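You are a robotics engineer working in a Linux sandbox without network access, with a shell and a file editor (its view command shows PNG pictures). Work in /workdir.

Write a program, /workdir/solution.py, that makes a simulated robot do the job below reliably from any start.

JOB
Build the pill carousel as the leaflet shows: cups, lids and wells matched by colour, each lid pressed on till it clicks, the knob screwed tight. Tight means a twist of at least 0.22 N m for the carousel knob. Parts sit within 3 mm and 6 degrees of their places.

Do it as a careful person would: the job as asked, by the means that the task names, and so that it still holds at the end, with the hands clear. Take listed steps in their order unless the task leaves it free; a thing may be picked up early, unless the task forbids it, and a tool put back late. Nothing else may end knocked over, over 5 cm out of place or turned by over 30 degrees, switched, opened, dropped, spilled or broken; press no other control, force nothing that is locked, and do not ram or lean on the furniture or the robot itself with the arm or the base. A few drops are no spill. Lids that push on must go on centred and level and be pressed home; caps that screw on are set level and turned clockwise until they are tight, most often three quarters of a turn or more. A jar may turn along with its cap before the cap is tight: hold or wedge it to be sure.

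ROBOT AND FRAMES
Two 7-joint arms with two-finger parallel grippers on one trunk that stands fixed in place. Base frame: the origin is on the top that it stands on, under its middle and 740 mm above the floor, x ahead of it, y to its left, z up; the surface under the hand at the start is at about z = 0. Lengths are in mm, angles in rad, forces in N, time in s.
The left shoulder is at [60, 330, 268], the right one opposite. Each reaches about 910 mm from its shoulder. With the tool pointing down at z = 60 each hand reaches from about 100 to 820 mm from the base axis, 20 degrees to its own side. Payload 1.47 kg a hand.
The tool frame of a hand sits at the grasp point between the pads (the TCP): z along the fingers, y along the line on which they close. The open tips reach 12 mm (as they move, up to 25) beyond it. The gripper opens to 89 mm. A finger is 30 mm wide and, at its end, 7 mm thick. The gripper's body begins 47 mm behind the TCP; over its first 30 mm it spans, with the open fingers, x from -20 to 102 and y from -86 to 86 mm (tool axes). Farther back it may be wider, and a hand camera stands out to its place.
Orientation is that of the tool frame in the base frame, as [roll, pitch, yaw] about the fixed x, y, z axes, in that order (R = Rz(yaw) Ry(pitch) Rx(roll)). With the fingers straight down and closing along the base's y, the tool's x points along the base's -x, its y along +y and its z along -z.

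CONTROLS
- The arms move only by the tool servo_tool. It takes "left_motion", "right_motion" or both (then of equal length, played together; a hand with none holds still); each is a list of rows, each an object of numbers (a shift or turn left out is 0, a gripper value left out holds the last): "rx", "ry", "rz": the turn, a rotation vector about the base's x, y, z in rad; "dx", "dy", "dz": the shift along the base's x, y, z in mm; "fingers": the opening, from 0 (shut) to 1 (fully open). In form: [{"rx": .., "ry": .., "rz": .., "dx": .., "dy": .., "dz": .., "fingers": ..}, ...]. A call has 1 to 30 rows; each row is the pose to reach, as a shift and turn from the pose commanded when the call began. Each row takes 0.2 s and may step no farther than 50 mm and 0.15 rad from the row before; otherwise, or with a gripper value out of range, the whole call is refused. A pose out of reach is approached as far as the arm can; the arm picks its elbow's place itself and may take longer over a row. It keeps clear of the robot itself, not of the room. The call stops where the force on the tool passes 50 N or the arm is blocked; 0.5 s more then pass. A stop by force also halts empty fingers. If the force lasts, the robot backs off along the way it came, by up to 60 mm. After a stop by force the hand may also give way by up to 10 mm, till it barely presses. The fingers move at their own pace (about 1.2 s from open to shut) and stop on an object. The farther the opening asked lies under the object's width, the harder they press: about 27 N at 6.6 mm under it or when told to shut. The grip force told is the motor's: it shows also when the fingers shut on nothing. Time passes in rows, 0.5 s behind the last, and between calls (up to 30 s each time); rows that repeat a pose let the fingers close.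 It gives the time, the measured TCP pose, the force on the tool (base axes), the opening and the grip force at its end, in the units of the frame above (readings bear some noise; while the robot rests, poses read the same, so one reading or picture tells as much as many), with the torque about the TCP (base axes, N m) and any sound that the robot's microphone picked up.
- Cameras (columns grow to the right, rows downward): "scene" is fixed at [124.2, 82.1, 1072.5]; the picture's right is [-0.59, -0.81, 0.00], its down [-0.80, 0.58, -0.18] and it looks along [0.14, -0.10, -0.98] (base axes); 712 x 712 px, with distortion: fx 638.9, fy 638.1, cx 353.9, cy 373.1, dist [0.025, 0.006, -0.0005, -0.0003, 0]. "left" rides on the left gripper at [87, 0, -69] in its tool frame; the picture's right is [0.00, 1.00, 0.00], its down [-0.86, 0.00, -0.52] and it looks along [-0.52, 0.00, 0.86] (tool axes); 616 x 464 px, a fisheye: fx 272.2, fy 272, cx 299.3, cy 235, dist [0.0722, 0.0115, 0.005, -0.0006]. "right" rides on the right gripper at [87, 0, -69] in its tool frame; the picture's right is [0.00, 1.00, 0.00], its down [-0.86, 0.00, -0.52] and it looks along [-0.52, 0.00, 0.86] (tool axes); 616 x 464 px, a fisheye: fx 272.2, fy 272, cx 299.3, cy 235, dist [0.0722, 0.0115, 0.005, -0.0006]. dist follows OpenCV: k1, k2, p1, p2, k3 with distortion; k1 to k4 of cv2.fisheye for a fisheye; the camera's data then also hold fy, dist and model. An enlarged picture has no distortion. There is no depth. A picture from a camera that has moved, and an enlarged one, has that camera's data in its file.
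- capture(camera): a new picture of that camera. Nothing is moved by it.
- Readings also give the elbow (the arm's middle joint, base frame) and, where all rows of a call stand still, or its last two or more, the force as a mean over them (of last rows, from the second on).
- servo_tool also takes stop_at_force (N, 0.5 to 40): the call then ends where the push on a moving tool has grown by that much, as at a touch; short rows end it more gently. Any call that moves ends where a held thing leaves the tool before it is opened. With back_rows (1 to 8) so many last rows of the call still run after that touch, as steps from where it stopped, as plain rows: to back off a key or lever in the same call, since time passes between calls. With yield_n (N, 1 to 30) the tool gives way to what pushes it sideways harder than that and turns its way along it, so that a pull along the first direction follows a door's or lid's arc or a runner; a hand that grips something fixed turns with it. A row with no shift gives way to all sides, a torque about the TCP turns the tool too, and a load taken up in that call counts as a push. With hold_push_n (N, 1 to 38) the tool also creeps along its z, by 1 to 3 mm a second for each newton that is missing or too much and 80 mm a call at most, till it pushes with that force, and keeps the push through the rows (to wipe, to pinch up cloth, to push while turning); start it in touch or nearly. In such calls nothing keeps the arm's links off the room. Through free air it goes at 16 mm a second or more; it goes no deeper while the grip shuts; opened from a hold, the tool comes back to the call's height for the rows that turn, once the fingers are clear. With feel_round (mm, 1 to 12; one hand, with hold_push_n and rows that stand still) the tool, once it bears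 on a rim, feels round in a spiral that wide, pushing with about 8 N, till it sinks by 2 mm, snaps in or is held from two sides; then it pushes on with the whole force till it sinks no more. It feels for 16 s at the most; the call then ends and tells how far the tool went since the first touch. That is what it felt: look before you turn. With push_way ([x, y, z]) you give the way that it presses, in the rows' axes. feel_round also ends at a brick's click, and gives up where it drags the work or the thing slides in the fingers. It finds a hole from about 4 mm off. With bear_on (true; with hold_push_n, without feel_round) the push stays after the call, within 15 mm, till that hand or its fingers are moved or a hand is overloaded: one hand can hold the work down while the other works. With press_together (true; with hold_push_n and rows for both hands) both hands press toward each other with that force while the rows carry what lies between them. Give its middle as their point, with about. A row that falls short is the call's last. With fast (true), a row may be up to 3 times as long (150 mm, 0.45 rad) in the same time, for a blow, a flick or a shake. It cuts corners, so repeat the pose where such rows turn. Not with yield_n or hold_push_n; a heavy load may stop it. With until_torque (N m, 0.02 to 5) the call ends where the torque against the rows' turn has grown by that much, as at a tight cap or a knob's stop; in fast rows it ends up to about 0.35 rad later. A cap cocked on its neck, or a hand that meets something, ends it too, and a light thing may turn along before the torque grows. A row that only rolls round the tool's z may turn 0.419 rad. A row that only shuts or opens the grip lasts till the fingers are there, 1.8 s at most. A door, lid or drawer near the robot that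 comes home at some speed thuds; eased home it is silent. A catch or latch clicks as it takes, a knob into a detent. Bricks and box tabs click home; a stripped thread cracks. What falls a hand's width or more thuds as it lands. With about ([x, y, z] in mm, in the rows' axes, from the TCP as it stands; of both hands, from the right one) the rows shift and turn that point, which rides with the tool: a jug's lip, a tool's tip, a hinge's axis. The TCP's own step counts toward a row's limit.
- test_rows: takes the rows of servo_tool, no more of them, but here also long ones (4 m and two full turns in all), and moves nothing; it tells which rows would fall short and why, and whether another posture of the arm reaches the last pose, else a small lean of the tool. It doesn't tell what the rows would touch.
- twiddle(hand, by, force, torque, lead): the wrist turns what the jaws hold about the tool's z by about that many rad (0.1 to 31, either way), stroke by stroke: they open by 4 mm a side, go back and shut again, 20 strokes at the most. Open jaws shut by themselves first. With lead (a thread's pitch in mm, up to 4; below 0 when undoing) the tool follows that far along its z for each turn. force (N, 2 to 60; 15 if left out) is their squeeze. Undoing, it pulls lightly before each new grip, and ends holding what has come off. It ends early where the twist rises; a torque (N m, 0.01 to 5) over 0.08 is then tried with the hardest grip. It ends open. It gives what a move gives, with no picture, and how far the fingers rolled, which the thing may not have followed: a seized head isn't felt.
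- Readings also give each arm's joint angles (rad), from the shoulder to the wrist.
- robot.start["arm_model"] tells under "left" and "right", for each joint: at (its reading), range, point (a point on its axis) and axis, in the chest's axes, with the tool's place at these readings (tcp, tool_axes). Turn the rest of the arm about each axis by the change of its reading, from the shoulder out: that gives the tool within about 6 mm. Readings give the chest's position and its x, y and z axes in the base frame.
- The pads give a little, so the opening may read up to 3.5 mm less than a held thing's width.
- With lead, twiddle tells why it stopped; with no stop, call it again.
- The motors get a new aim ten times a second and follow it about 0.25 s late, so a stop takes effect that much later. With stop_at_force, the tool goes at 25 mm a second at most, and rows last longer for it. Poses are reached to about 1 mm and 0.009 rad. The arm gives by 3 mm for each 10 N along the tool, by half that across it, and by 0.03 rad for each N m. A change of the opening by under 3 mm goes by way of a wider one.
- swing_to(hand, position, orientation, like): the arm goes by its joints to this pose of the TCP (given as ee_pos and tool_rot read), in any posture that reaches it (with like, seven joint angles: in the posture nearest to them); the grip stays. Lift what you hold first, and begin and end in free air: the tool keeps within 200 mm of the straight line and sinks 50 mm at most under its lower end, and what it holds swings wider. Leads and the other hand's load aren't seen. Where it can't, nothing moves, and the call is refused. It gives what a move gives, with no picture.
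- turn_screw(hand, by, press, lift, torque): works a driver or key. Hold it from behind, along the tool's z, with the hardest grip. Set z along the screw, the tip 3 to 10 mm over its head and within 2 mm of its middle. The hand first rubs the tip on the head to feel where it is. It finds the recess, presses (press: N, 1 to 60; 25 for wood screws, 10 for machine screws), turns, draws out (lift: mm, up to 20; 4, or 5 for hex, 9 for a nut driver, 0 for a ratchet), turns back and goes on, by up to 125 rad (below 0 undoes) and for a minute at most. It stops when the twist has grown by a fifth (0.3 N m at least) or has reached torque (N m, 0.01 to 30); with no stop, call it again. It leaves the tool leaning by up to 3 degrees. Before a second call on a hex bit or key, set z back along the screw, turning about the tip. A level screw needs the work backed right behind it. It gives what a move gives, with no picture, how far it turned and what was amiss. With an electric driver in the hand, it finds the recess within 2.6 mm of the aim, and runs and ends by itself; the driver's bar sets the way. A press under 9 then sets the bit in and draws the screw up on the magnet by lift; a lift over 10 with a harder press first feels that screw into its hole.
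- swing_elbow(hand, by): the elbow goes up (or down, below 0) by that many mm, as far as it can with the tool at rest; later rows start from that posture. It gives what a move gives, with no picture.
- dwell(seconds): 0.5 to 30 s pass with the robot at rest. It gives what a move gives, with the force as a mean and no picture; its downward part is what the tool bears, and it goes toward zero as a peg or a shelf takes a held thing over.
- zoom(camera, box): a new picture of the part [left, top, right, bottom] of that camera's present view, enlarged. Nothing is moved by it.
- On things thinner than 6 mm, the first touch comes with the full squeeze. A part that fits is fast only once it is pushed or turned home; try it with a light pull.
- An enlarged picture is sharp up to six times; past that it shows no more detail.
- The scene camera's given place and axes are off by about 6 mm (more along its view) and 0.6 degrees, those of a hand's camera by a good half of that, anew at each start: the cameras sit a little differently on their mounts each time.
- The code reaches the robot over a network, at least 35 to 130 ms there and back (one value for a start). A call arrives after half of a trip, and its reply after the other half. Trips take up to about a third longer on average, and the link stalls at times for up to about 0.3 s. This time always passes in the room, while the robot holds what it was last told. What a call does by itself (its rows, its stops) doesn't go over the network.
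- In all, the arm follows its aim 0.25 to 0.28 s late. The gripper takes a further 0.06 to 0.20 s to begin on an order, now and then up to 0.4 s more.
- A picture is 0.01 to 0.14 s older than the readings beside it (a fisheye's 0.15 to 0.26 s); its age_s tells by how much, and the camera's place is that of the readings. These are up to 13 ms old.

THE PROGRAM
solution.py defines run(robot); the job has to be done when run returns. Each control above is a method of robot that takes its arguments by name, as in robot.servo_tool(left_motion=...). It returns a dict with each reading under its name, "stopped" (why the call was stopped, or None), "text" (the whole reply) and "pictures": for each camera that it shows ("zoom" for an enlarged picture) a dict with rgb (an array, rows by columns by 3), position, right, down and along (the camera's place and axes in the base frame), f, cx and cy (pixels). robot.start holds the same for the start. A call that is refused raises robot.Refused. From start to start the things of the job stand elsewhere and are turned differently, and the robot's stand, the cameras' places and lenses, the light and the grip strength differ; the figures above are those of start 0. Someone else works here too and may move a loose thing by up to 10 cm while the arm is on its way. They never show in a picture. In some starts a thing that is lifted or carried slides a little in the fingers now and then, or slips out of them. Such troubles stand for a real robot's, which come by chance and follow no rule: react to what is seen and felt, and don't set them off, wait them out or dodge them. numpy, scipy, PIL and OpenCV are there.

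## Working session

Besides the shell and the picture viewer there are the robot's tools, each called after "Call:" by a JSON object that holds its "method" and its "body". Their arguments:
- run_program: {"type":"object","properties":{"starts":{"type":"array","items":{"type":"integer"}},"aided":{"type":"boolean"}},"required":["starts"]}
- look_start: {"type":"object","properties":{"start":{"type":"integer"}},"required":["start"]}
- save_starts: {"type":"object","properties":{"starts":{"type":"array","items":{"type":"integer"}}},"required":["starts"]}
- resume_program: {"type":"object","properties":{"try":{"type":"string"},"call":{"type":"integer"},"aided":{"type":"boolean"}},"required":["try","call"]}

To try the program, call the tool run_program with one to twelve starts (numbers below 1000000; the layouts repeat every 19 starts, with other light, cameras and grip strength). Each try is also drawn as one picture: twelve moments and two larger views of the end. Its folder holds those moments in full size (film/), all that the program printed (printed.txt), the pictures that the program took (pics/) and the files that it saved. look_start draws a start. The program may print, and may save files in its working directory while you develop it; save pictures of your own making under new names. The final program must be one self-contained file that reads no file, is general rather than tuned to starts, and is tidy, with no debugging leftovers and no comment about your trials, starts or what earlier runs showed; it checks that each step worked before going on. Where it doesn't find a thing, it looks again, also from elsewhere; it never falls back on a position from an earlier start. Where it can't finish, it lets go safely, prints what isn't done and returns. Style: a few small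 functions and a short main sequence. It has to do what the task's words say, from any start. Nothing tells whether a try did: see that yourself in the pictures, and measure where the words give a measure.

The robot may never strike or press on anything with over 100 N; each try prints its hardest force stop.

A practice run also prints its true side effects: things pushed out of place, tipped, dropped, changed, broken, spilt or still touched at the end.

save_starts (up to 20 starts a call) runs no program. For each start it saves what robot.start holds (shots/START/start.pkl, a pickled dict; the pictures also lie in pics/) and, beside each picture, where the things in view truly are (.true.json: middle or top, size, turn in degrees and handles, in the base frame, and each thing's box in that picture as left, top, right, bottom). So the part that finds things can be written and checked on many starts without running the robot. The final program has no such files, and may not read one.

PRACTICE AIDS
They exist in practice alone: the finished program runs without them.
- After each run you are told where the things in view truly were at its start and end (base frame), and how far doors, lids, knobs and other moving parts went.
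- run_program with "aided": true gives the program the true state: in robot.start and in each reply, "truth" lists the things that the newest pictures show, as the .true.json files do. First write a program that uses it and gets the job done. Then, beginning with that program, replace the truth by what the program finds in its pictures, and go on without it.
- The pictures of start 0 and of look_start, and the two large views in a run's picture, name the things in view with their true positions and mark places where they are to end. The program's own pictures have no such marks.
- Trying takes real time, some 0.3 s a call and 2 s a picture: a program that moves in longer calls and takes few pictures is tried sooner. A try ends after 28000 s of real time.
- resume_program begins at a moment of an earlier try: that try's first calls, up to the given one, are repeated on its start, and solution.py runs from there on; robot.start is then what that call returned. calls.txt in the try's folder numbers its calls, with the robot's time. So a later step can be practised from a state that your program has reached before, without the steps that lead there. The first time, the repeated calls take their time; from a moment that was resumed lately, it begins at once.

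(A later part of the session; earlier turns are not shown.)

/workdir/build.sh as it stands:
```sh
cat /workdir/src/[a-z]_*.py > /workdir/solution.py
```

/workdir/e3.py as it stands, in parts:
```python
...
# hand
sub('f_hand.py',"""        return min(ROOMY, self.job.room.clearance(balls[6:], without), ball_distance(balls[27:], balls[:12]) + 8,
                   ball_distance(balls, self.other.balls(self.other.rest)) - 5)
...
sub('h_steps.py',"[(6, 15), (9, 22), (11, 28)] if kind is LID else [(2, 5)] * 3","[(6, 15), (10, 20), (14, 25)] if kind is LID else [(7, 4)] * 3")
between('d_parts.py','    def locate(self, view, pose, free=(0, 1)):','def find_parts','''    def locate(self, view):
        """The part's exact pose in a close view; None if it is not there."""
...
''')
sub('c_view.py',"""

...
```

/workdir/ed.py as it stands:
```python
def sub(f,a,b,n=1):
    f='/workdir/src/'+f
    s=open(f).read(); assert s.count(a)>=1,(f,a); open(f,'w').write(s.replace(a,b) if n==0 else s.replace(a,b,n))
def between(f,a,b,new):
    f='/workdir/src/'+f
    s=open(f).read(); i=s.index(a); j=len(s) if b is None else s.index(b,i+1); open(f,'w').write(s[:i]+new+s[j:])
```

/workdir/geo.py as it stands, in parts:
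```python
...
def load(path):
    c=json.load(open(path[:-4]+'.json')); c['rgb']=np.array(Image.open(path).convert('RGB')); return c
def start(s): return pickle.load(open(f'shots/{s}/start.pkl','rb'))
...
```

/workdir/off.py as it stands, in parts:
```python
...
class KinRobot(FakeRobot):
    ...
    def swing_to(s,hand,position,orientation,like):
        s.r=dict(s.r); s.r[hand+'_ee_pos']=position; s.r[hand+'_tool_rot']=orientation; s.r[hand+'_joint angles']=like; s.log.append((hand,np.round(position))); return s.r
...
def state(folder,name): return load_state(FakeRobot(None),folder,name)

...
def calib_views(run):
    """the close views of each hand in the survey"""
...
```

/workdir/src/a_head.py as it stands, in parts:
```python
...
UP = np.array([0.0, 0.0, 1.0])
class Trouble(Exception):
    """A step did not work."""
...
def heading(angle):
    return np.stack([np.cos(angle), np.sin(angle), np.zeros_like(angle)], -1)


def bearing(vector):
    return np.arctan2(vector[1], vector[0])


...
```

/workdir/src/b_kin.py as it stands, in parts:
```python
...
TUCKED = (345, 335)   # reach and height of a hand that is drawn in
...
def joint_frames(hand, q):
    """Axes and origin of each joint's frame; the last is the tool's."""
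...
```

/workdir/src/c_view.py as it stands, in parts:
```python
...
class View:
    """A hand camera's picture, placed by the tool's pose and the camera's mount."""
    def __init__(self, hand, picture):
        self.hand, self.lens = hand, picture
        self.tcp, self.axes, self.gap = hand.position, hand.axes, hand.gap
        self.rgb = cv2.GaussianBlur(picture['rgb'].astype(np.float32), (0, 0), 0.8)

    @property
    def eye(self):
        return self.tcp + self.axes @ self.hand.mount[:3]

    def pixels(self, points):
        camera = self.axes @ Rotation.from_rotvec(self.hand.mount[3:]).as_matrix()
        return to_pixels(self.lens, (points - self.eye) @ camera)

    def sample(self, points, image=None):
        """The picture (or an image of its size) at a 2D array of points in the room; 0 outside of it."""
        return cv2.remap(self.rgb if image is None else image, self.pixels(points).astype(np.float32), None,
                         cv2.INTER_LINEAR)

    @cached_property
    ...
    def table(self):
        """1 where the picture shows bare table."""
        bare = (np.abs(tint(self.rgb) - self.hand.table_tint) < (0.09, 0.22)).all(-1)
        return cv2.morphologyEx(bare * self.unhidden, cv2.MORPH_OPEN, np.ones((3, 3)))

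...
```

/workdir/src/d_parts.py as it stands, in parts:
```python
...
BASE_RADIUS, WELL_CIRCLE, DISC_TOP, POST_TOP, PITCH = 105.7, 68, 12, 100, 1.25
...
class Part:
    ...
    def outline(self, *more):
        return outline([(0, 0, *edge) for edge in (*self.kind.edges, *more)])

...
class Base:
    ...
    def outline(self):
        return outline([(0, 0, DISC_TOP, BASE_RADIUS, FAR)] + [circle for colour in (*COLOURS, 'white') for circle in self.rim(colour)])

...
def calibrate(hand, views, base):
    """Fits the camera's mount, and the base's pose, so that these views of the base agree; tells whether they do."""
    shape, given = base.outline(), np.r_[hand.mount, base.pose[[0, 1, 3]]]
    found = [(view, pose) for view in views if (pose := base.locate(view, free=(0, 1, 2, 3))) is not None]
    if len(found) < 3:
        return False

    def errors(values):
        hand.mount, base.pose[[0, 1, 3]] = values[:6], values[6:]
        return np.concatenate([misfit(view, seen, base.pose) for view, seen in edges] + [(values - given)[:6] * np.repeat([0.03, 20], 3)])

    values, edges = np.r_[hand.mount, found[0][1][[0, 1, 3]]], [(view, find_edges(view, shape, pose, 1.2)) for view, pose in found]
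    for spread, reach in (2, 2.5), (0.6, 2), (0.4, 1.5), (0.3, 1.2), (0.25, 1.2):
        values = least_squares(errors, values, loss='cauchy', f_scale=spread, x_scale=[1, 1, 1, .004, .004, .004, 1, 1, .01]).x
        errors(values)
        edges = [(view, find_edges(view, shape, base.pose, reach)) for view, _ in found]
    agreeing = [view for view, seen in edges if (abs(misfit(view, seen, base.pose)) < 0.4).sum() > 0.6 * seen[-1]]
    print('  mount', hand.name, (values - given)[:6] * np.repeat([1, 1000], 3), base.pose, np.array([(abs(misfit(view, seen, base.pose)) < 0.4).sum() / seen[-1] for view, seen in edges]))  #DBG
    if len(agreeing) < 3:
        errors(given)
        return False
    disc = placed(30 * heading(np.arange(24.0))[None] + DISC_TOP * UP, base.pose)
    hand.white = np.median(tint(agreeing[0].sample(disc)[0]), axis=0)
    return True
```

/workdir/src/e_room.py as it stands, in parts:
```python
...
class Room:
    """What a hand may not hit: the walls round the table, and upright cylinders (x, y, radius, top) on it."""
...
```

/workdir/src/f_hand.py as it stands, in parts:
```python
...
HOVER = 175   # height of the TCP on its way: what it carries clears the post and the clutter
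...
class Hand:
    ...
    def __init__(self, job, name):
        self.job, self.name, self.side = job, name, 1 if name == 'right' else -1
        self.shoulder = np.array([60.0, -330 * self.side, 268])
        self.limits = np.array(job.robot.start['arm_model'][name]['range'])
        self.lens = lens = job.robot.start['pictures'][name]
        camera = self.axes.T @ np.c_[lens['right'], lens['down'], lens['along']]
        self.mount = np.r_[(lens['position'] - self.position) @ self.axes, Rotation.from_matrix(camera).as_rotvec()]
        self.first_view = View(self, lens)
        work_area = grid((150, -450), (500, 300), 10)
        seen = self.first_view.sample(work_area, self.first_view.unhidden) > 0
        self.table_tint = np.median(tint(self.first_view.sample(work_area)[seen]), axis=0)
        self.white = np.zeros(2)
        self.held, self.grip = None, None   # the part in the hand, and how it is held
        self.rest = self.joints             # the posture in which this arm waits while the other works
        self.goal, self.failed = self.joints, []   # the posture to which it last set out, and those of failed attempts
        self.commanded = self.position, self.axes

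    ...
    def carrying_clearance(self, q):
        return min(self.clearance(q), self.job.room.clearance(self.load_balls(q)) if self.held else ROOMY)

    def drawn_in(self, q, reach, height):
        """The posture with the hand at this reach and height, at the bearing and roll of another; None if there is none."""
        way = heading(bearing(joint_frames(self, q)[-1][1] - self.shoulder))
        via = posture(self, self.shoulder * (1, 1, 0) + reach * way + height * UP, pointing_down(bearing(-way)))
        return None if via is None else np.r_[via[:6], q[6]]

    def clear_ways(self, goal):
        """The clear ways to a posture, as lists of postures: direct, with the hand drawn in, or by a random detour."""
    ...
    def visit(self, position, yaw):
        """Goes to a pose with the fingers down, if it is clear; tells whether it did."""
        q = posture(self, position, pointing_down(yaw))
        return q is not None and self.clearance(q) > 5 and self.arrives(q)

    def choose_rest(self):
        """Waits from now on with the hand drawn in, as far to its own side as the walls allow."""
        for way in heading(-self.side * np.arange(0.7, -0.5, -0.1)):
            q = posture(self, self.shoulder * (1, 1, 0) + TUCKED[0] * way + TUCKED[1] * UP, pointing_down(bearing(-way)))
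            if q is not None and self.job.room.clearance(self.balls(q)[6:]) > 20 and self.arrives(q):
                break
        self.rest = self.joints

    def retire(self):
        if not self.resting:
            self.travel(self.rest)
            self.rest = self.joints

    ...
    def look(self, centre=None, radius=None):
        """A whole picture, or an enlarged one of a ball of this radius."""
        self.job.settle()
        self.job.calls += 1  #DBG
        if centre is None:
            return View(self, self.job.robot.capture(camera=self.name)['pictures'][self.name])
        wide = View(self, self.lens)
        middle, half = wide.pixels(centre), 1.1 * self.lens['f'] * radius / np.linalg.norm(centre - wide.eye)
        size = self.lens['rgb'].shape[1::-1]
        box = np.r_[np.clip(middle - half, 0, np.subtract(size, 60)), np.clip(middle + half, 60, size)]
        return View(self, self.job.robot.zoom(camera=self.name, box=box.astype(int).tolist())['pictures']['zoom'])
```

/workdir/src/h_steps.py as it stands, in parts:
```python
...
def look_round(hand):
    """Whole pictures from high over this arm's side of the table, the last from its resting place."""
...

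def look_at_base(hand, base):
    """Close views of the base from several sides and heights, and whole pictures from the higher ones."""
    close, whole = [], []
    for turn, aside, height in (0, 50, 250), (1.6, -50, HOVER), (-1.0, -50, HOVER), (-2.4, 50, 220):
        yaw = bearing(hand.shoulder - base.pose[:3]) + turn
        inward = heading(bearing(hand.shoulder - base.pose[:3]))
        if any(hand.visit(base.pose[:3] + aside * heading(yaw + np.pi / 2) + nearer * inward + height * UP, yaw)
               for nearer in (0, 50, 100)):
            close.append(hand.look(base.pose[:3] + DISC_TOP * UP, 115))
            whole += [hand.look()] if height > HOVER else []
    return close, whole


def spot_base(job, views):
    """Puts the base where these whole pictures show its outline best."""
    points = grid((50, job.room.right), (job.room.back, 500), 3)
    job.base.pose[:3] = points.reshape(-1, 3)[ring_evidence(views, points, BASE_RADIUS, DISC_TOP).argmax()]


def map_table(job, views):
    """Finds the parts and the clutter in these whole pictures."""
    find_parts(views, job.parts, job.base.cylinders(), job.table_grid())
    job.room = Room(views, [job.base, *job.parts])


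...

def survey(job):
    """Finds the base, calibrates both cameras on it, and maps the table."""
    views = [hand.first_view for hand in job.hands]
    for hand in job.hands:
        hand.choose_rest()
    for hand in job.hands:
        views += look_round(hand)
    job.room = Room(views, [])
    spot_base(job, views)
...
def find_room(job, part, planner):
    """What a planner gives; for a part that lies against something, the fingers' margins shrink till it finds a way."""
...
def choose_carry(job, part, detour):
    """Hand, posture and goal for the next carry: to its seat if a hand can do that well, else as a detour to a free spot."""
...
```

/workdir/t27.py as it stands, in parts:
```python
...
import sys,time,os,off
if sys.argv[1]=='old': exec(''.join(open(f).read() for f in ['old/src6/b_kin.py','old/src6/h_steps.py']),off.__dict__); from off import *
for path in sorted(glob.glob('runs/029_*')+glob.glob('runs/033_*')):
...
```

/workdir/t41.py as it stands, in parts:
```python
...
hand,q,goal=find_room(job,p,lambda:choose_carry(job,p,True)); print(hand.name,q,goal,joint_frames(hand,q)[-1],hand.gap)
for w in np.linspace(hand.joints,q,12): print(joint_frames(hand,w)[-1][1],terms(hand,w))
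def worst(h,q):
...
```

```bash
cd /workdir; export OMP_NUM_THREADS=1; cat > e1.py <<'EOF'
from ed import *
sub('c_view.py', """        self.rgb = cv2.GaussianBlur(picture['rgb'].astype(np.float32), (0, 0), 0.8)

    @property
    def eye(self):
""", """        self.rgb = cv2.GaussianBlur(picture['rgb'].astype(np.float32), (0, 0), 0.8)

    def given_mount(self):
        \"\"\"The camera's place and turn in the tool's axes, by the picture's own data.\"\"\"
        camera = self.axes.T @ np.c_[self.lens['right'], self.lens['down'], self.lens['along']]
        return np.r_[(self.lens['position'] - self.tcp) @ self.axes, Rotation.from_matrix(camera).as_rotvec()]

    def place_by(self, mount):
        \"\"\"Takes the tool's pose from the picture's own data, for this given mount.\"\"\"
        self.axes = self.axes @ (Rotation.from_rotvec(self.given_mount()[3:]) * Rotation.from_rotvec(-mount[3:])).as_matrix()
        self.tcp = self.lens['position'] - self.axes @ mount[:3]

    @property
    def eye(self):
""")
sub('f_hand.py', """        self.lens = lens = job.robot.start['pictures'][name]
        camera = self.axes.T @ np.c_[lens['right'], lens['down'], lens['along']]
        self.mount = np.r_[(lens['position'] - self.position) @ self.axes, Rotation.from_matrix(camera).as_rotvec()]
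        self.first_view = View(self, lens)
""", """        self.first_view = View(self, job.robot.start['pictures'][name])
        self.mount = self.first_view.given_mount()
""")
sub('f_hand.py', "wide = View(self, self.lens)", "lens = self.first_view.lens\n        wide = View(self, lens)")
sub('f_hand.py', "self.lens[", "lens[", 0)
sub('d_parts.py', """    shape, given = base.outline(), np.r_[hand.mount, base.pose[[0, 1, 3]]]
""", """    shape, given, mounts = base.outline(), np.r_[hand.mount, base.pose[[0, 1, 3]]], [view.given_mount() for view in views]
    for view in views:   # the pictures' data agree with each other better than the tool's readings do
        view.place_by(np.mean(mounts, axis=0))
""")
between('h_steps.py', 'def look_at_base', 'def spot_base', '''def look_at_base(hand, base, twist):
    """Close views of the base from four sides and several heights, and whole pictures from the higher ones."""
    close, whole, inward = [], [], bearing(hand.shoulder - base.pose[:3])
    for turn, aside, height in (0, 50, 250), (1.6, -50, HOVER), (-1.0, -50, HOVER), (-2.4, 50, 220), (2.6, 0, 200), (0.8, 0, 200):
        yaw = inward + turn + twist
        over = base.pose[:3] + aside * heading(yaw + np.pi / 2) + height * UP
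        if len(close) < 4 and any(hand.visit(over + nearer * heading(inward), yaw) for nearer in (0, 50, 100, 150)):
            close.append(hand.look(base.pose[:3] + DISC_TOP * UP, 115))
            whole += [hand.look()] if height > HOVER else []
    return close, whole


''')
between('h_steps.py', 'def survey', "    map_table(job, views)\n    for hand in job.hands * 2", '''def calibrate_on_base(job, hand):
    """Calibrates a hand's camera, looking for the base anew if need be; gives the whole pictures that it took."""
    for twist in 0, 0.4, -0.4, 0.8:
        close, whole = look_at_base(hand, job.base, twist)
        if calibrate(hand, close, job.base):
            return whole
        spot_base(job, [view for either in job.hands for view in look_round(either)])
    raise Trouble(f'the {hand.name} camera does not find the base')


def survey(job):
    """Finds the base, calibrates both cameras on it, and maps the table."""
    views = [hand.first_view for hand in job.hands]
    for hand in job.hands:
        hand.choose_rest()
    for hand in job.hands:
        views += look_round(hand)
    job.room = Room(views, [])
    spot_base(job, views)
    map_table(job, views)
    for hand in job.hands:
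        views += calibrate_on_base(job, hand)
''')
EOF
python e1.py; grep -n "self.lens" src/f_hand.py; sed -n '/^def survey/,/^# ---/p' src/h_steps.py
cat > t45.py <<'EOF'
from off import *
import time
job=state('040_start64',18); job.robot=KinRobot(job.robot.start); job.robot.r.update(job.reply)
R,L=job.hands; p=job.loose[0]; L.retire()
hand,q,goal=find_room(job,p,lambda:choose_carry(job,p,True)); print(hand.name,hand.joints,q,goal)
t=time.time()
for k in range(200): hand.carrying_clearance(q)
print((time.time()-t)/200)
for k in range(6):
    t=time.time(); w=next(iter(hand.clear_ways(q)),None); print(None if w is None else np.array(w),time.time()-t)
EOF
python t45.py
```

```text
def survey(job):
    """Finds the base, calibrates both cameras on it, and maps the table."""
    views = [hand.first_view for hand in job.hands]
    for hand in job.hands:
        hand.choose_rest()
    for hand in job.hands:
        views += look_round(hand)
    job.room = Room(views, [])
    spot_base(job, views)
    map_table(job, views)
    for hand in job.hands:
        views += calibrate_on_base(job, hand)
    map_table(job, views)
    for hand in job.hands * 2:
        if any(part.pose is None for part in job.parts):
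            views += look_elsewhere(hand)
            map_table(job, views)
    job.room.clutter = job.room.clutter[job.room.clutter[:, 3] > 80]   # a part that is still missing is among the low things
    for part in job.parts:
        if part.pose is None:
            part.pose, part.fallen = search(job, part), True
            part.merit = 0  #DBG
    job.room = Room(views, job.room.things)
    job.log += [dump(view, 'survey') for view in views]  #DBG
    print('  found', ' '.join(f'{p.colour[:2]}{p.kind.name[0]}:' + (f'{p.merit:.2f}' if p.pose is not None else 'NONE') for p in job.loose))  #DBG


# ---------------------------------------------------------------- taking a part
right [-0.33 -0.46 -0.06  2.17 -0.02  1.42  0.02] [ 1.71 -0.77  0.28  2.82  0.06  1.67 -0.25] [ 330. -384.    0.    0.    0.    0.]
0.0018067586421966553
None 2.2764620780944824
[[ 1.8  -0.82 -0.07  2.9  -0.25  1.58 -0.41]
 [ 1.71 -0.77  0.28  2.82  0.06  1.67 -0.25]] 1.428635835647583
None 2.41943097114563
None 2.2234511375427246
None 2.255854845046997
None 2.1380932331085205
```

```bash
cd /workdir; export OMP_NUM_THREADS=1; cat > e1.py <<'EOF'
from ed import *
between('f_hand.py', '    def clear_ways', '    def swing', '''    def clear_ways(self, goal):
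        """Yields clear ways to a posture, as lists of postures: direct, with the hand drawn in, or by random detours."""
        start, random = self.joints, self.job.random
        enough = min(self.carrying_clearance(start), self.carrying_clearance(goal), 9) - 4
        lowest = min(self.position[2], HOVER) - 35

        def clear(*postures):
            steps = [q for a, b in zip(postures, postures[1:]) for q in np.linspace(a, b, 2 + int(abs(b - a).max() / 0.06))]
            return all(joint_frames(self, q)[-1][1][2] > lowest and self.carrying_clearance(q) > enough
                       for q in random.permutation(steps))

        detours = [[]]
        for reach, height in TUCKED, (430, 270), (300, 260):
            out, middle, back = (self.drawn_in(q, reach, height) for q in (start, (start + goal) / 2, goal))
            detours += [out], [back], [middle], [out, back]
        yield from ([*vias, goal] for vias in detours if all(via is not None for via in vias) and clear(start, *vias, goal))
        outs, backs = [[start]], [[goal]]   # clear ways that grow from either end
        for spread in np.linspace(0, 0.5, 600):
            out, back = (ways[random.integers(len(ways)) if spread > 0.1 else 0] for ways in (outs, backs))
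            via = out[-1] + random.beta(0.4, 0.4, 7) * (back[0] - out[-1]) + random.normal(0, spread, 7)
            via = via.clip(self.limits[:, 0] + 0.1, self.limits[:, 1] - 0.1)
            reached, leads_on = clear(out[-1], via), clear(via, back[0])
            if reached and leads_on:
                yield [*out[1:], via, *back]
            outs += [[*out, via]] * (reached and len(out) < 2)
            backs += [[via, *back]] * (leads_on and len(back) < 3)

''')
EOF
python e1.py; sed -i 's/range(6)/range(10)/' t45.py; python t45.py
```

```text
right [-0.33 -0.46 -0.06  2.17 -0.02  1.42  0.02] [ 1.71 -0.77  0.28  2.82  0.06  1.67 -0.25] [ 330. -384.    0.    0.    0.    0.]
0.0015521764755249024
[[ 0.47 -0.71  0.24  2.79  0.01  1.44 -0.25]
 [ 1.77 -0.8   0.55  3.06 -0.34  1.43 -0.1 ]
 [ 1.76 -0.66  0.53  2.69 -0.18  1.48 -0.46]
 [ 1.71 -0.77  0.28  2.82  0.06  1.67 -0.25]] 4.396337985992432
[[ 0.23 -0.64  0.3   2.13  0.06  1.54 -0.27]
 [ 2.28 -0.7  -0.41  1.59  0.19  2.3   0.17]
 [ 1.86 -0.73 -0.06  2.07  0.76  1.6  -0.37]
 [ 1.82 -0.85  0.19  2.47  0.26  1.64 -0.09]
 [ 1.71 -0.77  0.28  2.82  0.06  1.67 -0.25]] 9.171255350112915
[[ 0.24 -0.65 -0.11  2.26 -0.01  1.4   0.01]
 [ 0.45 -0.81  0.17  2.79  0.11  1.28  0.02]
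 [ 1.92 -0.83  0.09  2.85  0.01  1.54 -0.15]
 [ 1.71 -0.77  0.28  2.82  0.06  1.67 -0.25]] 3.77374267578125
[[ 1.6  -0.47 -0.19  2.13 -0.02  1.63 -0.06]
 [ 1.39 -0.65 -0.22  2.43  0.14  2.15 -0.43]
 [ 1.93 -0.89 -0.02  2.38  0.46  1.68 -0.16]
 [ 1.72 -0.76  0.28  2.82 -0.02  1.66 -0.04]
 [ 1.71 -0.77  0.28  2.82  0.06  1.67 -0.25]] 5.792596817016602
[[-0.29 -0.47  0.09  2.37 -0.07  1.4  -0.04]
 [ 1.27 -0.74  0.48  1.47 -0.31  2.22  0.31]
 [ 2.   -0.68  0.16  1.47 -0.44  1.92  0.13]
 [ 2.29 -0.58  0.41  1.78 -0.19  1.34 -0.01]
 [ 1.71 -0.77  0.28  2.82  0.06  1.67 -0.25]] 7.569326877593994
[[-0.3  -0.75  0.05  2.68 -0.02  1.43 -0.13]
 [ 0.35 -0.56  0.25  2.5   0.02  1.43 -0.4 ]
 [ 1.98 -0.9  -0.13  2.87  0.04  1.49 -0.44]
 [ 1.71 -0.77  0.28  2.82  0.06  1.67 -0.25]] 3.8639514446258545
[[ 0.8  -0.73 -0.09  2.37 -0.02  1.58 -0.  ]
 [ 0.68 -0.67  0.02  2.53 -0.24  1.17  0.18]
 [ 1.91 -0.86  0.11  2.94 -0.    1.44 -0.28]
 [ 1.71 -0.77  0.28  2.82  0.06  1.67 -0.25]] 4.729260444641113
None 8.70757269859314
None 9.156317472457886
[[ 1.44 -0.72  0.03  2.83 -0.    1.62 -0.06]
 [ 1.96 -0.88  0.    2.9  -0.03  1.37 -0.03]
 [ 1.71 -0.77  0.28  2.82  0.06  1.67 -0.25]] 5.636802673339844
```

```bash
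cd /workdir; export OMP_NUM_THREADS=1; cat > e1.py <<'EOF'
from ed import *
between('f_hand.py', '        outs, backs = [[start]]', '    def swing', '''        outs, backs = [[start]], [[goal]]   # clear ways that grow from either end
        for spread in np.linspace(0.1, 0.4, 600):
            out, back = (ways[int(random.random() ** 3 * len(ways))] for ways in (outs, backs))
            share = random.normal(random.uniform(-1, 2), 0.5, 7).clip(0, 1)
            via = out[-1] + share * (back[0] - out[-1]) + random.normal(0, spread, 7)
            via = via.clip(self.limits[:, 0] + 0.1, self.limits[:, 1] - 0.1)
            reached, leads_on = clear(out[-1], via), clear(via, back[0])
            if reached and leads_on:
                yield [*out[1:], via, *back]
            outs += [[*out, via]] * (reached and len(out) < 2)
            backs += [[via, *back]] * (leads_on and len(back) < 3)

''')
EOF
python e1.py; sed -i 's/print(None if w is None else np.array(w)/print(None if w is None else len(w)/;s/range(10)/range(20)/' t45.py; python t45.py
```

```text
right [-0.33 -0.46 -0.06  2.17 -0.02  1.42  0.02] [ 1.71 -0.77  0.28  2.82  0.06  1.67 -0.25] [ 330. -384.    0.    0.    0.    0.]
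0.0015823471546173096
4 2.1181912422180176
3 2.5011050701141357
None 9.668501853942871
None 8.813767671585083
3 1.8211603164672852
3 8.586175441741943
None 9.15018606185913
2 1.0580315589904785
None 9.698510646820068
None 9.913042545318604
None 9.642281770706177
4 6.232597351074219
4 6.56791615486145
2 0.52535080909729
None 9.711248636245728
5 6.2111406326293945
None 11.21776533126831
3 6.191081285476685
4 4.313075542449951
3 4.32628321647644
```

```bash
cd /workdir; export OMP_NUM_THREADS=1; sed -i 's/,q,12)): /,q,12): /;s/for w in np.linspace(hand.joints,q,12): print/for w in np.linspace(hand.joints,q,24)[12:]: print/' t41.py; python t41.py
```

```text
[  30. -236.    0.    0.    0.    0.] [-0.33 -0.46 -0.06  2.17 -0.02  1.42  0.02] [-0.16 -0.45  1.15  2.37  0.48  1.02  1.9 ] [-0.33 -0.46 -0.06  2.17 -0.02  1.42  0.02] [-0.69 -0.45 -0.01  2.17  0.    1.43  0.  ]
right [ 1.71 -0.77  0.28  2.82  0.06  1.67 -0.25] [ 330. -384.    0.    0.    0.    0.] (array([[-0.41,  0.87,  0.28],
       [ 0.71,  0.5 , -0.49],
       [-0.56, -0.  , -0.83]]), array([  28.25, -232.97,  175.  ])) 37.0
[ 206.97 -163.42  244.53] [ 54.59 245.56 141.17 129.87 289.86 125.17]
[ 183.22 -158.12  237.52] [ 50.45 241.7  129.47 125.24 265.72 113.47]
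[ 160.07 -155.95  230.63] [ 47.   234.6  117.89 120.56 247.58 101.89]
[ 137.9  -156.72  223.87] [ 44.27 227.62 106.46 115.84 231.94  90.46]
[ 117.06 -160.18  217.23] [ 42.33 219.94  95.2  110.88 216.96  79.2 ]
[  97.86 -166.06  210.73] [ 38.1  210.49  84.16 105.35 207.57  68.16]
[  80.56 -174.03  204.38] [ 12.74 201.15  73.36  99.78 204.07  57.36]
[  65.38 -183.77  198.17] [ -7.77 191.94  62.87  94.18 206.37  46.87]
[  52.48 -194.9   192.13] [-20.06 182.85  52.76  88.55 214.01  36.76]
[  41.96 -207.06  186.24] [-20.82 173.9   43.11  82.89 226.21  27.11]
[  33.88 -219.87  180.53] [-10.5  165.11  31.88  77.21 242.09  15.88]
[  28.25 -232.97  175.  ] [  7.02 156.47  19.37  71.5  260.71   3.37]
30 [ 54.26 -58.38 435.38  54.  ] [ -20.    0.   45. 1000.] -4.54111458380072 wall 41.367464312063646 -584.0
30 [ -0.3  -75.21 415.32  54.  ] [ -20.    0.   45. 1000.] -21.255196232711512 wall 30.066011062870302 -584.0
30 [ -47.07 -102.5   395.2    54.  ] [ -20.    0.   45. 1000.] 7.019551409032417 wall 16.97897245547813 -584.0
```

```bash
cd /workdir; export OMP_NUM_THREADS=1; cat > e1.py <<'EOF'
from ed import *
between('f_hand.py', '    def clear_ways', '    def swing', '''    def clear_ways(self, goal):
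        """Yields clear ways to a posture, as lists of postures: direct, with the hand drawn in, or bent at random."""
        start, random = self.joints, self.job.random
        enough = min(self.carrying_clearance(start), self.carrying_clearance(goal), 9) - 4
        lowest = min(self.position[2], HOVER) - 35

        def lack(vias, limit):
            """The room that is missing along a way, summed up only as far as a limit."""
            legs, total = zip([start, *vias], [*vias, goal]), 0
            steps = np.vstack([np.linspace(a, b, 2 + int(abs(b - a).max() / 0.06)) for a, b in legs])
            for q in random.permutation(steps):
                total += max(0, enough - self.carrying_clearance(q), lowest - joint_frames(self, q)[-1][1][2])
                if total > limit:
                    break
            return total

        detours = [[]]
        for reach, height in TUCKED, (430, 270), (300, 260):
            out, middle, back = (self.drawn_in(q, reach, height) for q in (start, (start + goal) / 2, goal))
            detours += [out], [back], [middle], [out, back]
        yield from ([*vias, goal] for vias in detours if all(via is not None for via in vias) and not lack(vias, 0))
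        for bends in 1, 1, 2, 1, 2, 2:
            vias, least = start + np.sort(random.random((bends, 7)), axis=0) * (goal - start), np.inf
            for spread in random.uniform(0.03, 0.4, 60):
                bent = random.normal(vias, spread).clip(self.limits[:, 0] + 0.1, self.limits[:, 1] - 0.1)
                if (missing := lack(bent, least)) < least:
                    vias, least = bent, missing
                if not least:
                    yield [*vias, goal]
                    break

''')
EOF
python e1.py; python t45.py
```

```text
right [-0.33 -0.46 -0.06  2.17 -0.02  1.42  0.02] [ 1.71 -0.77  0.28  2.82  0.06  1.67 -0.25] [ 330. -384.    0.    0.    0.    0.]
0.0016660857200622558
None 13.403561353683472
3 11.734788417816162
2 3.067049980163574
2 1.9646096229553223
2 8.40828800201416
2 1.3724474906921387
None 13.273282289505005
None 12.851552248001099
None 10.941512823104858
2 1.3426058292388916
None 12.44123649597168
3 11.073986768722534
3 4.7031426429748535
None 11.343235731124878
None 10.905084371566772
3 12.505621433258057
2 2.57536244392395
None 12.260288000106812
3 14.044965028762817
None 17.457680225372314
```

```bash
cd /workdir; export OMP_NUM_THREADS=1; cat > e1.py <<'EOF'
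from ed import *
between('f_hand.py', '    def clear_ways', '    def swing', '''    def clear_ways(self, goal):
        """Yields clear ways to a posture, as lists of postures: direct, with the hand drawn in, or by random detours."""
        start, random = self.joints, self.job.random
        enough = min(self.carrying_clearance(start), self.carrying_clearance(goal), 9) - 4
        lowest = min(self.position[2], HOVER) - 35

        def clear(*postures):
            steps = [q for a, b in zip(postures, postures[1:]) for q in np.linspace(a, b, 2 + int(abs(b - a).max() / 0.06))]
            return all(joint_frames(self, q)[-1][1][2] > lowest and self.carrying_clearance(q) > enough
                       for q in random.permutation(steps))

        detours = [[]]
        for reach, height in TUCKED, (430, 270), (300, 260), (200, 230):
            out, middle, back = (self.drawn_in(q, reach, height) for q in (start, (start + goal) / 2, goal))
            detours += [out], [back], [middle], [out, back]
        yield from ([*vias, goal] for vias in detours if all(via is not None for via in vias) and clear(start, *vias, goal))
        outs, backs = [[start]], [[goal]]   # clear ways that grow from either end
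        for spread in np.linspace(0, 0.5, 500):
            out, back = (ways[random.integers(len(ways)) if spread > 0.1 else 0] for ways in (outs, backs))
            via = out[-1] + random.beta(0.4, 0.4, 7) * (back[0] - out[-1]) + random.normal(0, spread, 7)
            via = via.clip(self.limits[:, 0] + 0.1, self.limits[:, 1] - 0.1)
            reached, leads_on = clear(out[-1], via), clear(via, back[0])
            if reached and leads_on:
                yield [*out[1:], via, *back]
            outs += [[*out, via]] * (reached and len(out) < 2)
            backs += [[via, *back]] * (leads_on and len(back) < 3)

''')
EOF
python e1.py; sed -i 's/range(20)/range(4)/' t45.py; cat >> t45.py <<'EOF'
for r,h in (200,230),(180,230),(200,200),(220,230),(200,280):
    v=hand.drawn_in(q,r,h); print(r,h,v, None if v is None else [min(hand.carrying_clearance(w) for w in np.linspace(a,b,30)) for a,b in ((hand.joints,v),(v,q))])
EOF
python t45.py
```

```text
right [-0.33 -0.46 -0.06  2.17 -0.02  1.42  0.02] [ 1.71 -0.77  0.28  2.82  0.06  1.67 -0.25] [ 330. -384.    0.    0.    0.    0.]
0.0016213119029998778
5 3.3715195655822754
None 7.938292026519775
None 7.342483758926392
4 2.7263269424438477
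200 230 [ 1.89 -1.04  0.    2.79  0.    1.39 -0.25] [np.float64(-29.322584695167848), np.float64(-29.322584695167848)]
180 230 [ 1.89 -1.14  0.    2.82  0.    1.46 -0.25] [np.float64(-46.54641998616512), np.float64(-46.54641998616512)]
200 200 [ 1.89 -1.04  0.    2.88  0.    1.31 -0.25] [np.float64(-29.408293002422056), np.float64(-29.408293002422056)]
220 230 [ 1.89 -0.95 -0.    2.75 -0.    1.33 -0.25] [np.float64(-42.72289067589426), np.float64(-16.378454961387334)]
200 280 [ 1.89 -1.02  0.    2.64  0.    1.52 -0.25] [np.float64(-24.692624092914002), np.float64(-24.692624092914002)]
```

```bash
cd /workdir; export OMP_NUM_THREADS=1; cat > e1.py <<'EOF'
from ed import *
sub('f_hand.py', ", (200, 230):", ":")
sub('f_hand.py', "np.linspace(0, 0.5, 500)", "np.linspace(0, 0.4, 700)")
EOF
python e1.py; sed -i '/^for r,h/,$d;s/range(4)/range(12)/' t45.py; python t45.py & 
cat > t43.py <<'EOF'
from off import *
import sys,io,contextlib,off
runs=sorted(glob.glob('runs/040_*'))
rng=np.random.default_rng(0)
for run in runs:
    job,V,D=calib_views(run); row=run[5:]
    b=D['base'] if '69' not in run else np.array([317,-178,0,0,0,0.])
    if 'state_0.pkl' in __import__('os').listdir(run): b=pickle.load(open(run+'/state_0.pkl','rb'))['base']
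    for h in job.hands:
        given=h.mount.copy(); res=[]
        for v in V[h]: v.tcp=v.tcp+rng.normal(0,0.7,3); v.axes=Rotation.from_rotvec(rng.normal(0,0.001,3)).as_matrix()@v.axes
        job.base.pose=np.r_[b[:2]+rng.normal(0,4,2),0,0,0,0]
        with contextlib.redirect_stdout(io.StringIO()) as s: ok=calibrate(h,V[h],job.base)
        d=(h.mount-D['mounts'][h.name][0]); sh=s.getvalue().split('[')[-1].strip(']\n').split()
        res.append('%s%.1f/%.1f/%s'%('' if ok else 'FAIL',np.linalg.norm(d[:3]),1000*np.linalg.norm(d[3:]),sh))
        row+=' %s%d '%(h.name[0],len(V[h]))+' '.join(res)
    print(row,flush=True)
EOF
python t43.py > v/t43.txt; wait; cat v/t43.txt; for s in 7 26 45; do grep -h "take the black knob" runs/*_start$s/printed.txt | cut -c1-140; done
```

```text
right [-0.33 -0.46 -0.06  2.17 -0.02  1.42  0.02] [ 1.71 -0.77  0.28  2.82  0.06  1.67 -0.25] [ 330. -384.    0.    0.    0.    0.]
0.0016503882408142089
None 12.002620220184326
None 11.434712409973145
None 11.278386116027832
5 7.882399320602417
None 11.397340297698975
5 8.483882904052734
None 11.77746057510376
4 8.223180294036865
3 4.760670185089111
None 11.299239873886108
None 11.776692390441895
5 8.172038316726685
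040_start57 r4 0.7/3.0/['0.86', '0.88', '0.82', '0.92'] l4 0.7/4.4/['0.86', '0.89', '0.82', '0.9']
040_start58 r4 0.2/2.0/['0.88', '0.87', '0.84', '0.88'] l4 1.6/4.3/['0.91', '0.9', '0.85', '0.85']
040_start59 r4 0.7/0.8/['0.84', '0.86', '0.74', '0.84'] l4 0.9/1.9/['0.94', '0.91', '0.86', '0.84']
040_start63 r4 0.7/1.5/['0.84', '0.86', '0.82', '0.89'] l4 1.4/2.2/['0.92', '0.91', '0.83', '0.9']
040_start64 r4 1.0/4.7/['0.9', '0.88', '0.85', '0.88'] l4 0.3/4.5/['0.88', '0.88', '0.84', '0.86']
040_start66 r4 1.5/4.8/['0.85', '0.89', '0.82', '0.92'] l3 1.3/5.3/['0.91', '0.83', '0.86']
040_start67 r4 1.0/2.1/['0.9', '0.91', '0.85', '0.91'] l4 1.9/3.3/['0.88', '0.87', '0.84', '0.89']
040_start68 r4 0.6/4.4/['0.87', '0.88', '0.84', '0.85'] l4 1.6/1.8/['0.93', '0.89', '0.86', '0.91']
040_start69 r4 1.4/2.7/['0.81', '0.88', '0.77', '0.9'] l3 2.3/18.7/['0.91', '0.87', '0.85']
040_start72 r4 0.8/2.5/['0.86', '0.86', '0.8', '0.91'] l4 1.1/1.7/['0.92', '0.91', '0.84', '0.88']
040_start73 r4 0.5/1.6/['0.86', '0.88', '0.87', '0.9'] l4 1.2/3.6/['0.87', '0.89', '0.85', '0.89']
040_start74 r4 1.0/2.3/['0.86', '0.88', '0.84', '0.9'] l3 1.2/15.4/['0.94', '0.86', '0.83']
1128 take the black knob right [  29.12 -236.57    0.      0.  ] (0.73, 0.1) tilt -0.45 gap 33.3 grip [12.38 -0.   32.22] across 0.2 [ 330. 
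1166 take the black knob right [ 330.68 -383.77    0.     -1.22] (0.73, 0.07) tilt 0.00 gap 33.7 grip [-0.54  0.   30.1 ] across 0.1 
1612 take the black knob right [  29.3  -236.12    0.      0.      0.      0.  ] (0.79, 0.05) tilt -0.45 gap 0.1 grip Grip(foot=array([ 45.9
```

```bash
cd /workdir; export OMP_NUM_THREADS=1; cat > e1.py <<'EOF'
from ed import *
between('f_hand.py', '    def clear_ways', '    def swing', '''    def clear_ways(self, goal):
        """Yields clear ways to a posture, as lists of postures: direct, with the hand drawn in, or by a detour."""
        start, random, bounds = self.joints, self.job.random, (self.limits + (0.1, -0.1)).T
        enough = min(self.carrying_clearance(start), self.carrying_clearance(goal), 9) - 4
        lowest = min(self.position[2], HOVER) - 35

        def spare(q):
            return min(joint_frames(self, q)[-1][1][2] - lowest, self.carrying_clearance(q) - enough)

        def clear(postures):
            steps = [q for a, b in zip(postures, postures[1:]) for q in np.linspace(a, b, 2 + int(abs(b - a).max() / 0.06))]
            return all(spare(q) > 0 for q in random.permutation(steps))

        def bent(via):
            """A posture near this one, by which the way has as little as possible in it."""
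            def lack(via):
                return [min(spare(via + share * (end - via)) - 3, 0) for end in (start, goal) for share in np.arange(0, 1, 0.1)]

            return least_squares(lack, via.clip(*bounds), bounds=bounds, max_nfev=12).x

        detours = [[]]
        for reach, height in TUCKED, (430, 270), (300, 260):
            out, middle, back = (self.drawn_in(q, reach, height) for q in (start, (start + goal) / 2, goal))
            detours += [out], [back], [middle], [out, back]
        for spread in np.linspace(0, 0.5, 300):
            detours.append([random.normal(start + random.random(7) * (goal - start), spread).clip(*bounds)])
        squeezes = ([bent(random.normal(start + share * (goal - start), 0.1))] for share in (0.5, 0.95, 0.05, 0.8, 0.2))
        return ([*vias, goal] for vias in chain(detours, squeezes) if all(via is not None for via in vias) and clear([start, *vias, goal]))

''')
EOF
python e1.py; sed -i 's/else len(w)/else w[0]/' t45.py; python t45.py
```

```text
right [-0.33 -0.46 -0.06  2.17 -0.02  1.42  0.02] [ 1.71 -0.77  0.28  2.82  0.06  1.67 -0.25] [ 330. -384.    0.    0.    0.    0.]
0.001570451259613037
None 13.10196828842163
[ 1.52 -0.88  0.11  2.88  0.1   1.66 -0.28] 6.7617480754852295
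None 13.366962194442749
None 12.912519454956055
[ 1.62 -0.87  0.12  2.88  0.06  1.55 -0.16] 7.317123651504517
None 13.489684343338013
[ 1.87 -0.87 -0.18  2.91 -0.21  1.58 -0.09] 11.412862777709961
None 13.912118434906006
[ 1.72 -0.87 -0.03  2.85 -0.2   1.7  -0.07] 7.219755411148071
None 14.754722833633423
[ 1.56 -0.86  0.23  2.87  0.15  1.67 -0.35] 11.819904088973999
None 14.189139366149902
```

```bash
cd /workdir; export OMP_NUM_THREADS=1; cat > t46.py <<'EOF'
from off import *
import time
job=state('040_start64',18); job.robot=KinRobot(job.robot.start); job.robot.r.update(job.reply)
R,L=job.hands; p=job.loose[0]; L.retire()
self,goal,_=find_room(job,p,lambda:choose_carry(job,p,True)); start=self.joints; random=job.random; bounds=(self.limits + (0.1, -0.1)).T
enough = min(self.carrying_clearance(start), self.carrying_clearance(goal), 9) - 4; lowest=140
def spare(q): return min(joint_frames(self, q)[-1][1][2] - lowest, self.carrying_clearance(q) - enough)
for name,shares,nf,kw in ('sq',np.linspace(0,0.95,14)**2,12,{}),('sq x',np.linspace(0,0.95,14)**2,12,dict(x_scale=0.05)),('lin',np.arange(0,1,0.05),12,{}):
  for share in 0.95,0.95,0.95,0.95,0.85,0.85,0.5:
    t=time.time(); v0=random.normal(start + share * (goal - start), 0.05)
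    def lack(d): via=v0+d; return [min(spare(via + s * (end - via)) - 3, 0) for end in (start, goal) for s in shares]
    r=least_squares(lack, np.zeros(7), max_nfev=nf,**{'x_scale':0.1,**kw}); v=v0+r.x
    print(name,share,v,'%.1f'%r.cost,r.nfev,'%.1f'%min(spare(q) for a,b in((start,v),(v,goal)) for q in np.linspace(a,b,40)),'%.1fs'%(time.time()-t))
EOF
python t46.py
```

```text
sq 0.95 [ 1.55 -0.86  0.24  2.85 -0.02  1.65 -0.23] 1.6 12 1.9 2.9s
sq 0.95 [ 1.55 -0.86  0.25  2.87  0.01  1.62 -0.24] 0.1 12 2.6 2.8s
sq 0.95 [ 1.61 -0.85  0.2   2.86  0.1   1.62 -0.19] 0.0 12 2.9 2.5s
sq 0.95 [ 1.48 -0.87  0.31  2.86  0.07  1.64 -0.23] 1.9 12 2.0 3.2s
sq 0.85 [ 1.52 -0.87  0.21  2.91  0.15  1.6  -0.19] 0.3 12 2.3 2.9s
sq 0.85 [ 1.4  -0.9   0.27  2.88 -0.08  1.63 -0.2 ] 5.4 12 0.8 2.8s
sq 0.5 [ 0.56 -0.9   0.03  2.84  0.02  1.66 -0.18] 41.6 12 -7.0 3.6s
sq x 0.95 [ 1.72 -0.85  0.15  2.89  0.02  1.6  -0.21] 0.0 11 2.9 2.5s
sq x 0.95 [ 1.77 -0.86  0.12  2.87  0.07  1.63 -0.24] 0.0 12 2.3 2.9s
sq x 0.95 [ 1.53 -0.86  0.27  2.85  0.13  1.68 -0.34] 1.1 12 2.3 3.8s
sq x 0.95 [ 1.8  -0.86  0.09  2.88 -0.02  1.61 -0.27] 0.0 12 3.0 4.1s
sq x 0.85 [ 1.4  -0.89  0.24  2.87  0.06  1.59 -0.19] 16.9 12 -0.7 3.9s
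sq x 0.85 [ 1.43 -0.9   0.24  2.83  0.09  1.73 -0.22] 36.8 12 -0.0 3.8s
sq x 0.5 [ 0.7  -0.89  0.07  2.94  0.06  1.56 -0.11] 30.8 12 -5.4 3.0s
lin 0.95 [ 1.57 -0.86  0.26  2.85  0.02  1.66 -0.27] 5.8 12 -0.3 4.7s
lin 0.95 [ 1.75 -0.82  0.07  2.91 -0.07  1.53 -0.27] 0.0 7 3.2 4.4s
lin 0.95 [ 1.64 -0.83  0.21  2.93  0.34  1.49 -0.22] 0.0 5 4.0 2.7s
lin 0.95 [ 1.58 -0.86  0.21  2.86  0.11  1.67 -0.27] 0.5 12 2.5 4.6s
lin 0.85 [ 1.42 -0.89  0.31  2.94  0.06  1.53 -0.23] 0.1 12 2.8 5.4s
lin 0.85 [ 1.46 -0.88  0.24  2.91  0.03  1.58 -0.23] 4.1 12 1.7 4.8s
lin 0.5 [ 0.68 -0.9   0.09  2.83 -0.03  1.69 -0.13] 119.6 12 -6.6 4.3s
```

```bash
cd /workdir; export OMP_NUM_THREADS=1; cat > e1.py <<'EOF'
from ed import *
between('f_hand.py', '        def bent', '        detours = [[]]', '''        def eased(near):
            """A posture near this one, by which the way has the most room."""
            def lack(change):
                ways = [np.linspace(0, 0.95, 14)[:, None] ** 2 * (end - near - change) for end in (start, goal)]
                return [min(spare(q) - 3, 0) for q in near + change + np.vstack(ways)]

            return (near + least_squares(lack, np.zeros(7), x_scale=0.1, max_nfev=12).x).clip(*bounds)

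''')
sub('f_hand.py', "([bent(random.normal(start + share * (goal - start), 0.1))] for share in (0.5, 0.95, 0.05, 0.8, 0.2))",
 "([eased(random.normal(start + share * (goal - start), 0.05))] for share in (0.95, 0.05, 0.5))")
EOF
python e1.py; sed -i 's/range(12)/range(8)/' t45.py; cat >> t45.py <<'EOF'
job.robot.swing_to('right',joint_frames(hand,q)[-1][1],Rotation.from_matrix(joint_frames(hand,q)[-1][0]).as_euler('xyz'),q); job.reply=job.robot.r
for k in range(5):
    t=time.time(); w=next(iter(hand.clear_ways(hand.rest)),None); print('back',None if w is None else w[0],time.time()-t)
EOF
python t45.py
```

```text
right [-0.33 -0.46 -0.06  2.17 -0.02  1.42  0.02] [ 1.71 -0.77  0.28  2.82  0.06  1.67 -0.25] [ 330. -384.    0.    0.    0.    0.]
0.0016229641437530517
[ 1.55 -0.86  0.21  2.85  0.11  1.7  -0.24] 6.701910495758057
[ 1.79 -0.82 -0.07  2.89 -0.24  1.58 -0.41] 2.034745216369629
[ 1.86 -0.86  0.12  2.92  0.11  1.57 -0.26] 6.679733037948608
[ 1.72 -0.87 -0.05  2.91 -0.11  1.58 -0.17] 6.973428964614868
None 12.374526500701904
[ 1.69 -0.85  0.19  2.9   0.09  1.58 -0.32] 5.183125972747803
None 12.065099477767944
None 13.069347858428955
back [ 1.65 -0.87  0.07  2.89  0.16  1.63 -0.31] 8.62339162826538
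back [ 1.64 -0.86  0.16  2.85  0.07  1.67 -0.27] 7.09874963760376
back None 12.836989164352417
back [ 1.94 -0.86 -0.12  2.84 -0.    1.66 -0.21] 7.355628728866577
back [ 1.46 -0.87  0.35  2.89  0.19  1.6  -0.27] 8.188924551010132
```

```bash
cd /workdir; export OMP_NUM_THREADS=1; cat > e1.py <<'EOF'
from ed import *
sub('f_hand.py', "(0.95, 0.05, 0.5)", "(1, 0, 0.95, 0.05, 0.5)")
EOF
python e1.py; python t45.py; sh build.sh; python -c "import ast;ast.parse(open('solution.py').read());print('ok')"; cp -r src old/src9
```

```text
right [-0.33 -0.46 -0.06  2.17 -0.02  1.42  0.02] [ 1.71 -0.77  0.28  2.82  0.06  1.67 -0.25] [ 330. -384.    0.    0.    0.    0.]
0.0015463888645172118
[ 1.73 -0.85  0.17  2.9   0.1   1.6  -0.25] 5.1736555099487305
[ 1.79 -0.82 -0.07  2.89 -0.24  1.58 -0.41] 1.529341459274292
[ 2.01 -0.9   0.08  2.95  0.11  1.56 -0.27] 5.590590000152588
[ 1.89 -0.86  0.1   2.93  0.11  1.56 -0.24] 4.066338300704956
[ 1.78 -0.86  0.11  2.87  0.1   1.65 -0.24] 5.055371284484863
[ 1.72 -0.85  0.14  2.85  0.02  1.66 -0.19] 5.517528533935547
[ 1.57 -0.86  0.25  2.87  0.09  1.65 -0.18] 12.233250379562378
[ 1.53 -0.86  0.28  2.87  0.08  1.64 -0.17] 5.105108261108398
back [ 1.5  -0.86  0.37  2.92  0.17  1.54  0.18] 15.212022066116333
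back [ 1.53 -0.86  0.27  2.9  -0.04  1.57 -0.21] 7.501074314117432
back [ 1.75 -0.85  0.19  2.91  0.05  1.55 -0.29] 7.826244354248047
back [ 1.71 -0.86  0.15  2.82  0.03  1.72 -0.19] 8.127320528030396
back None 18.37222933769226
ok
```

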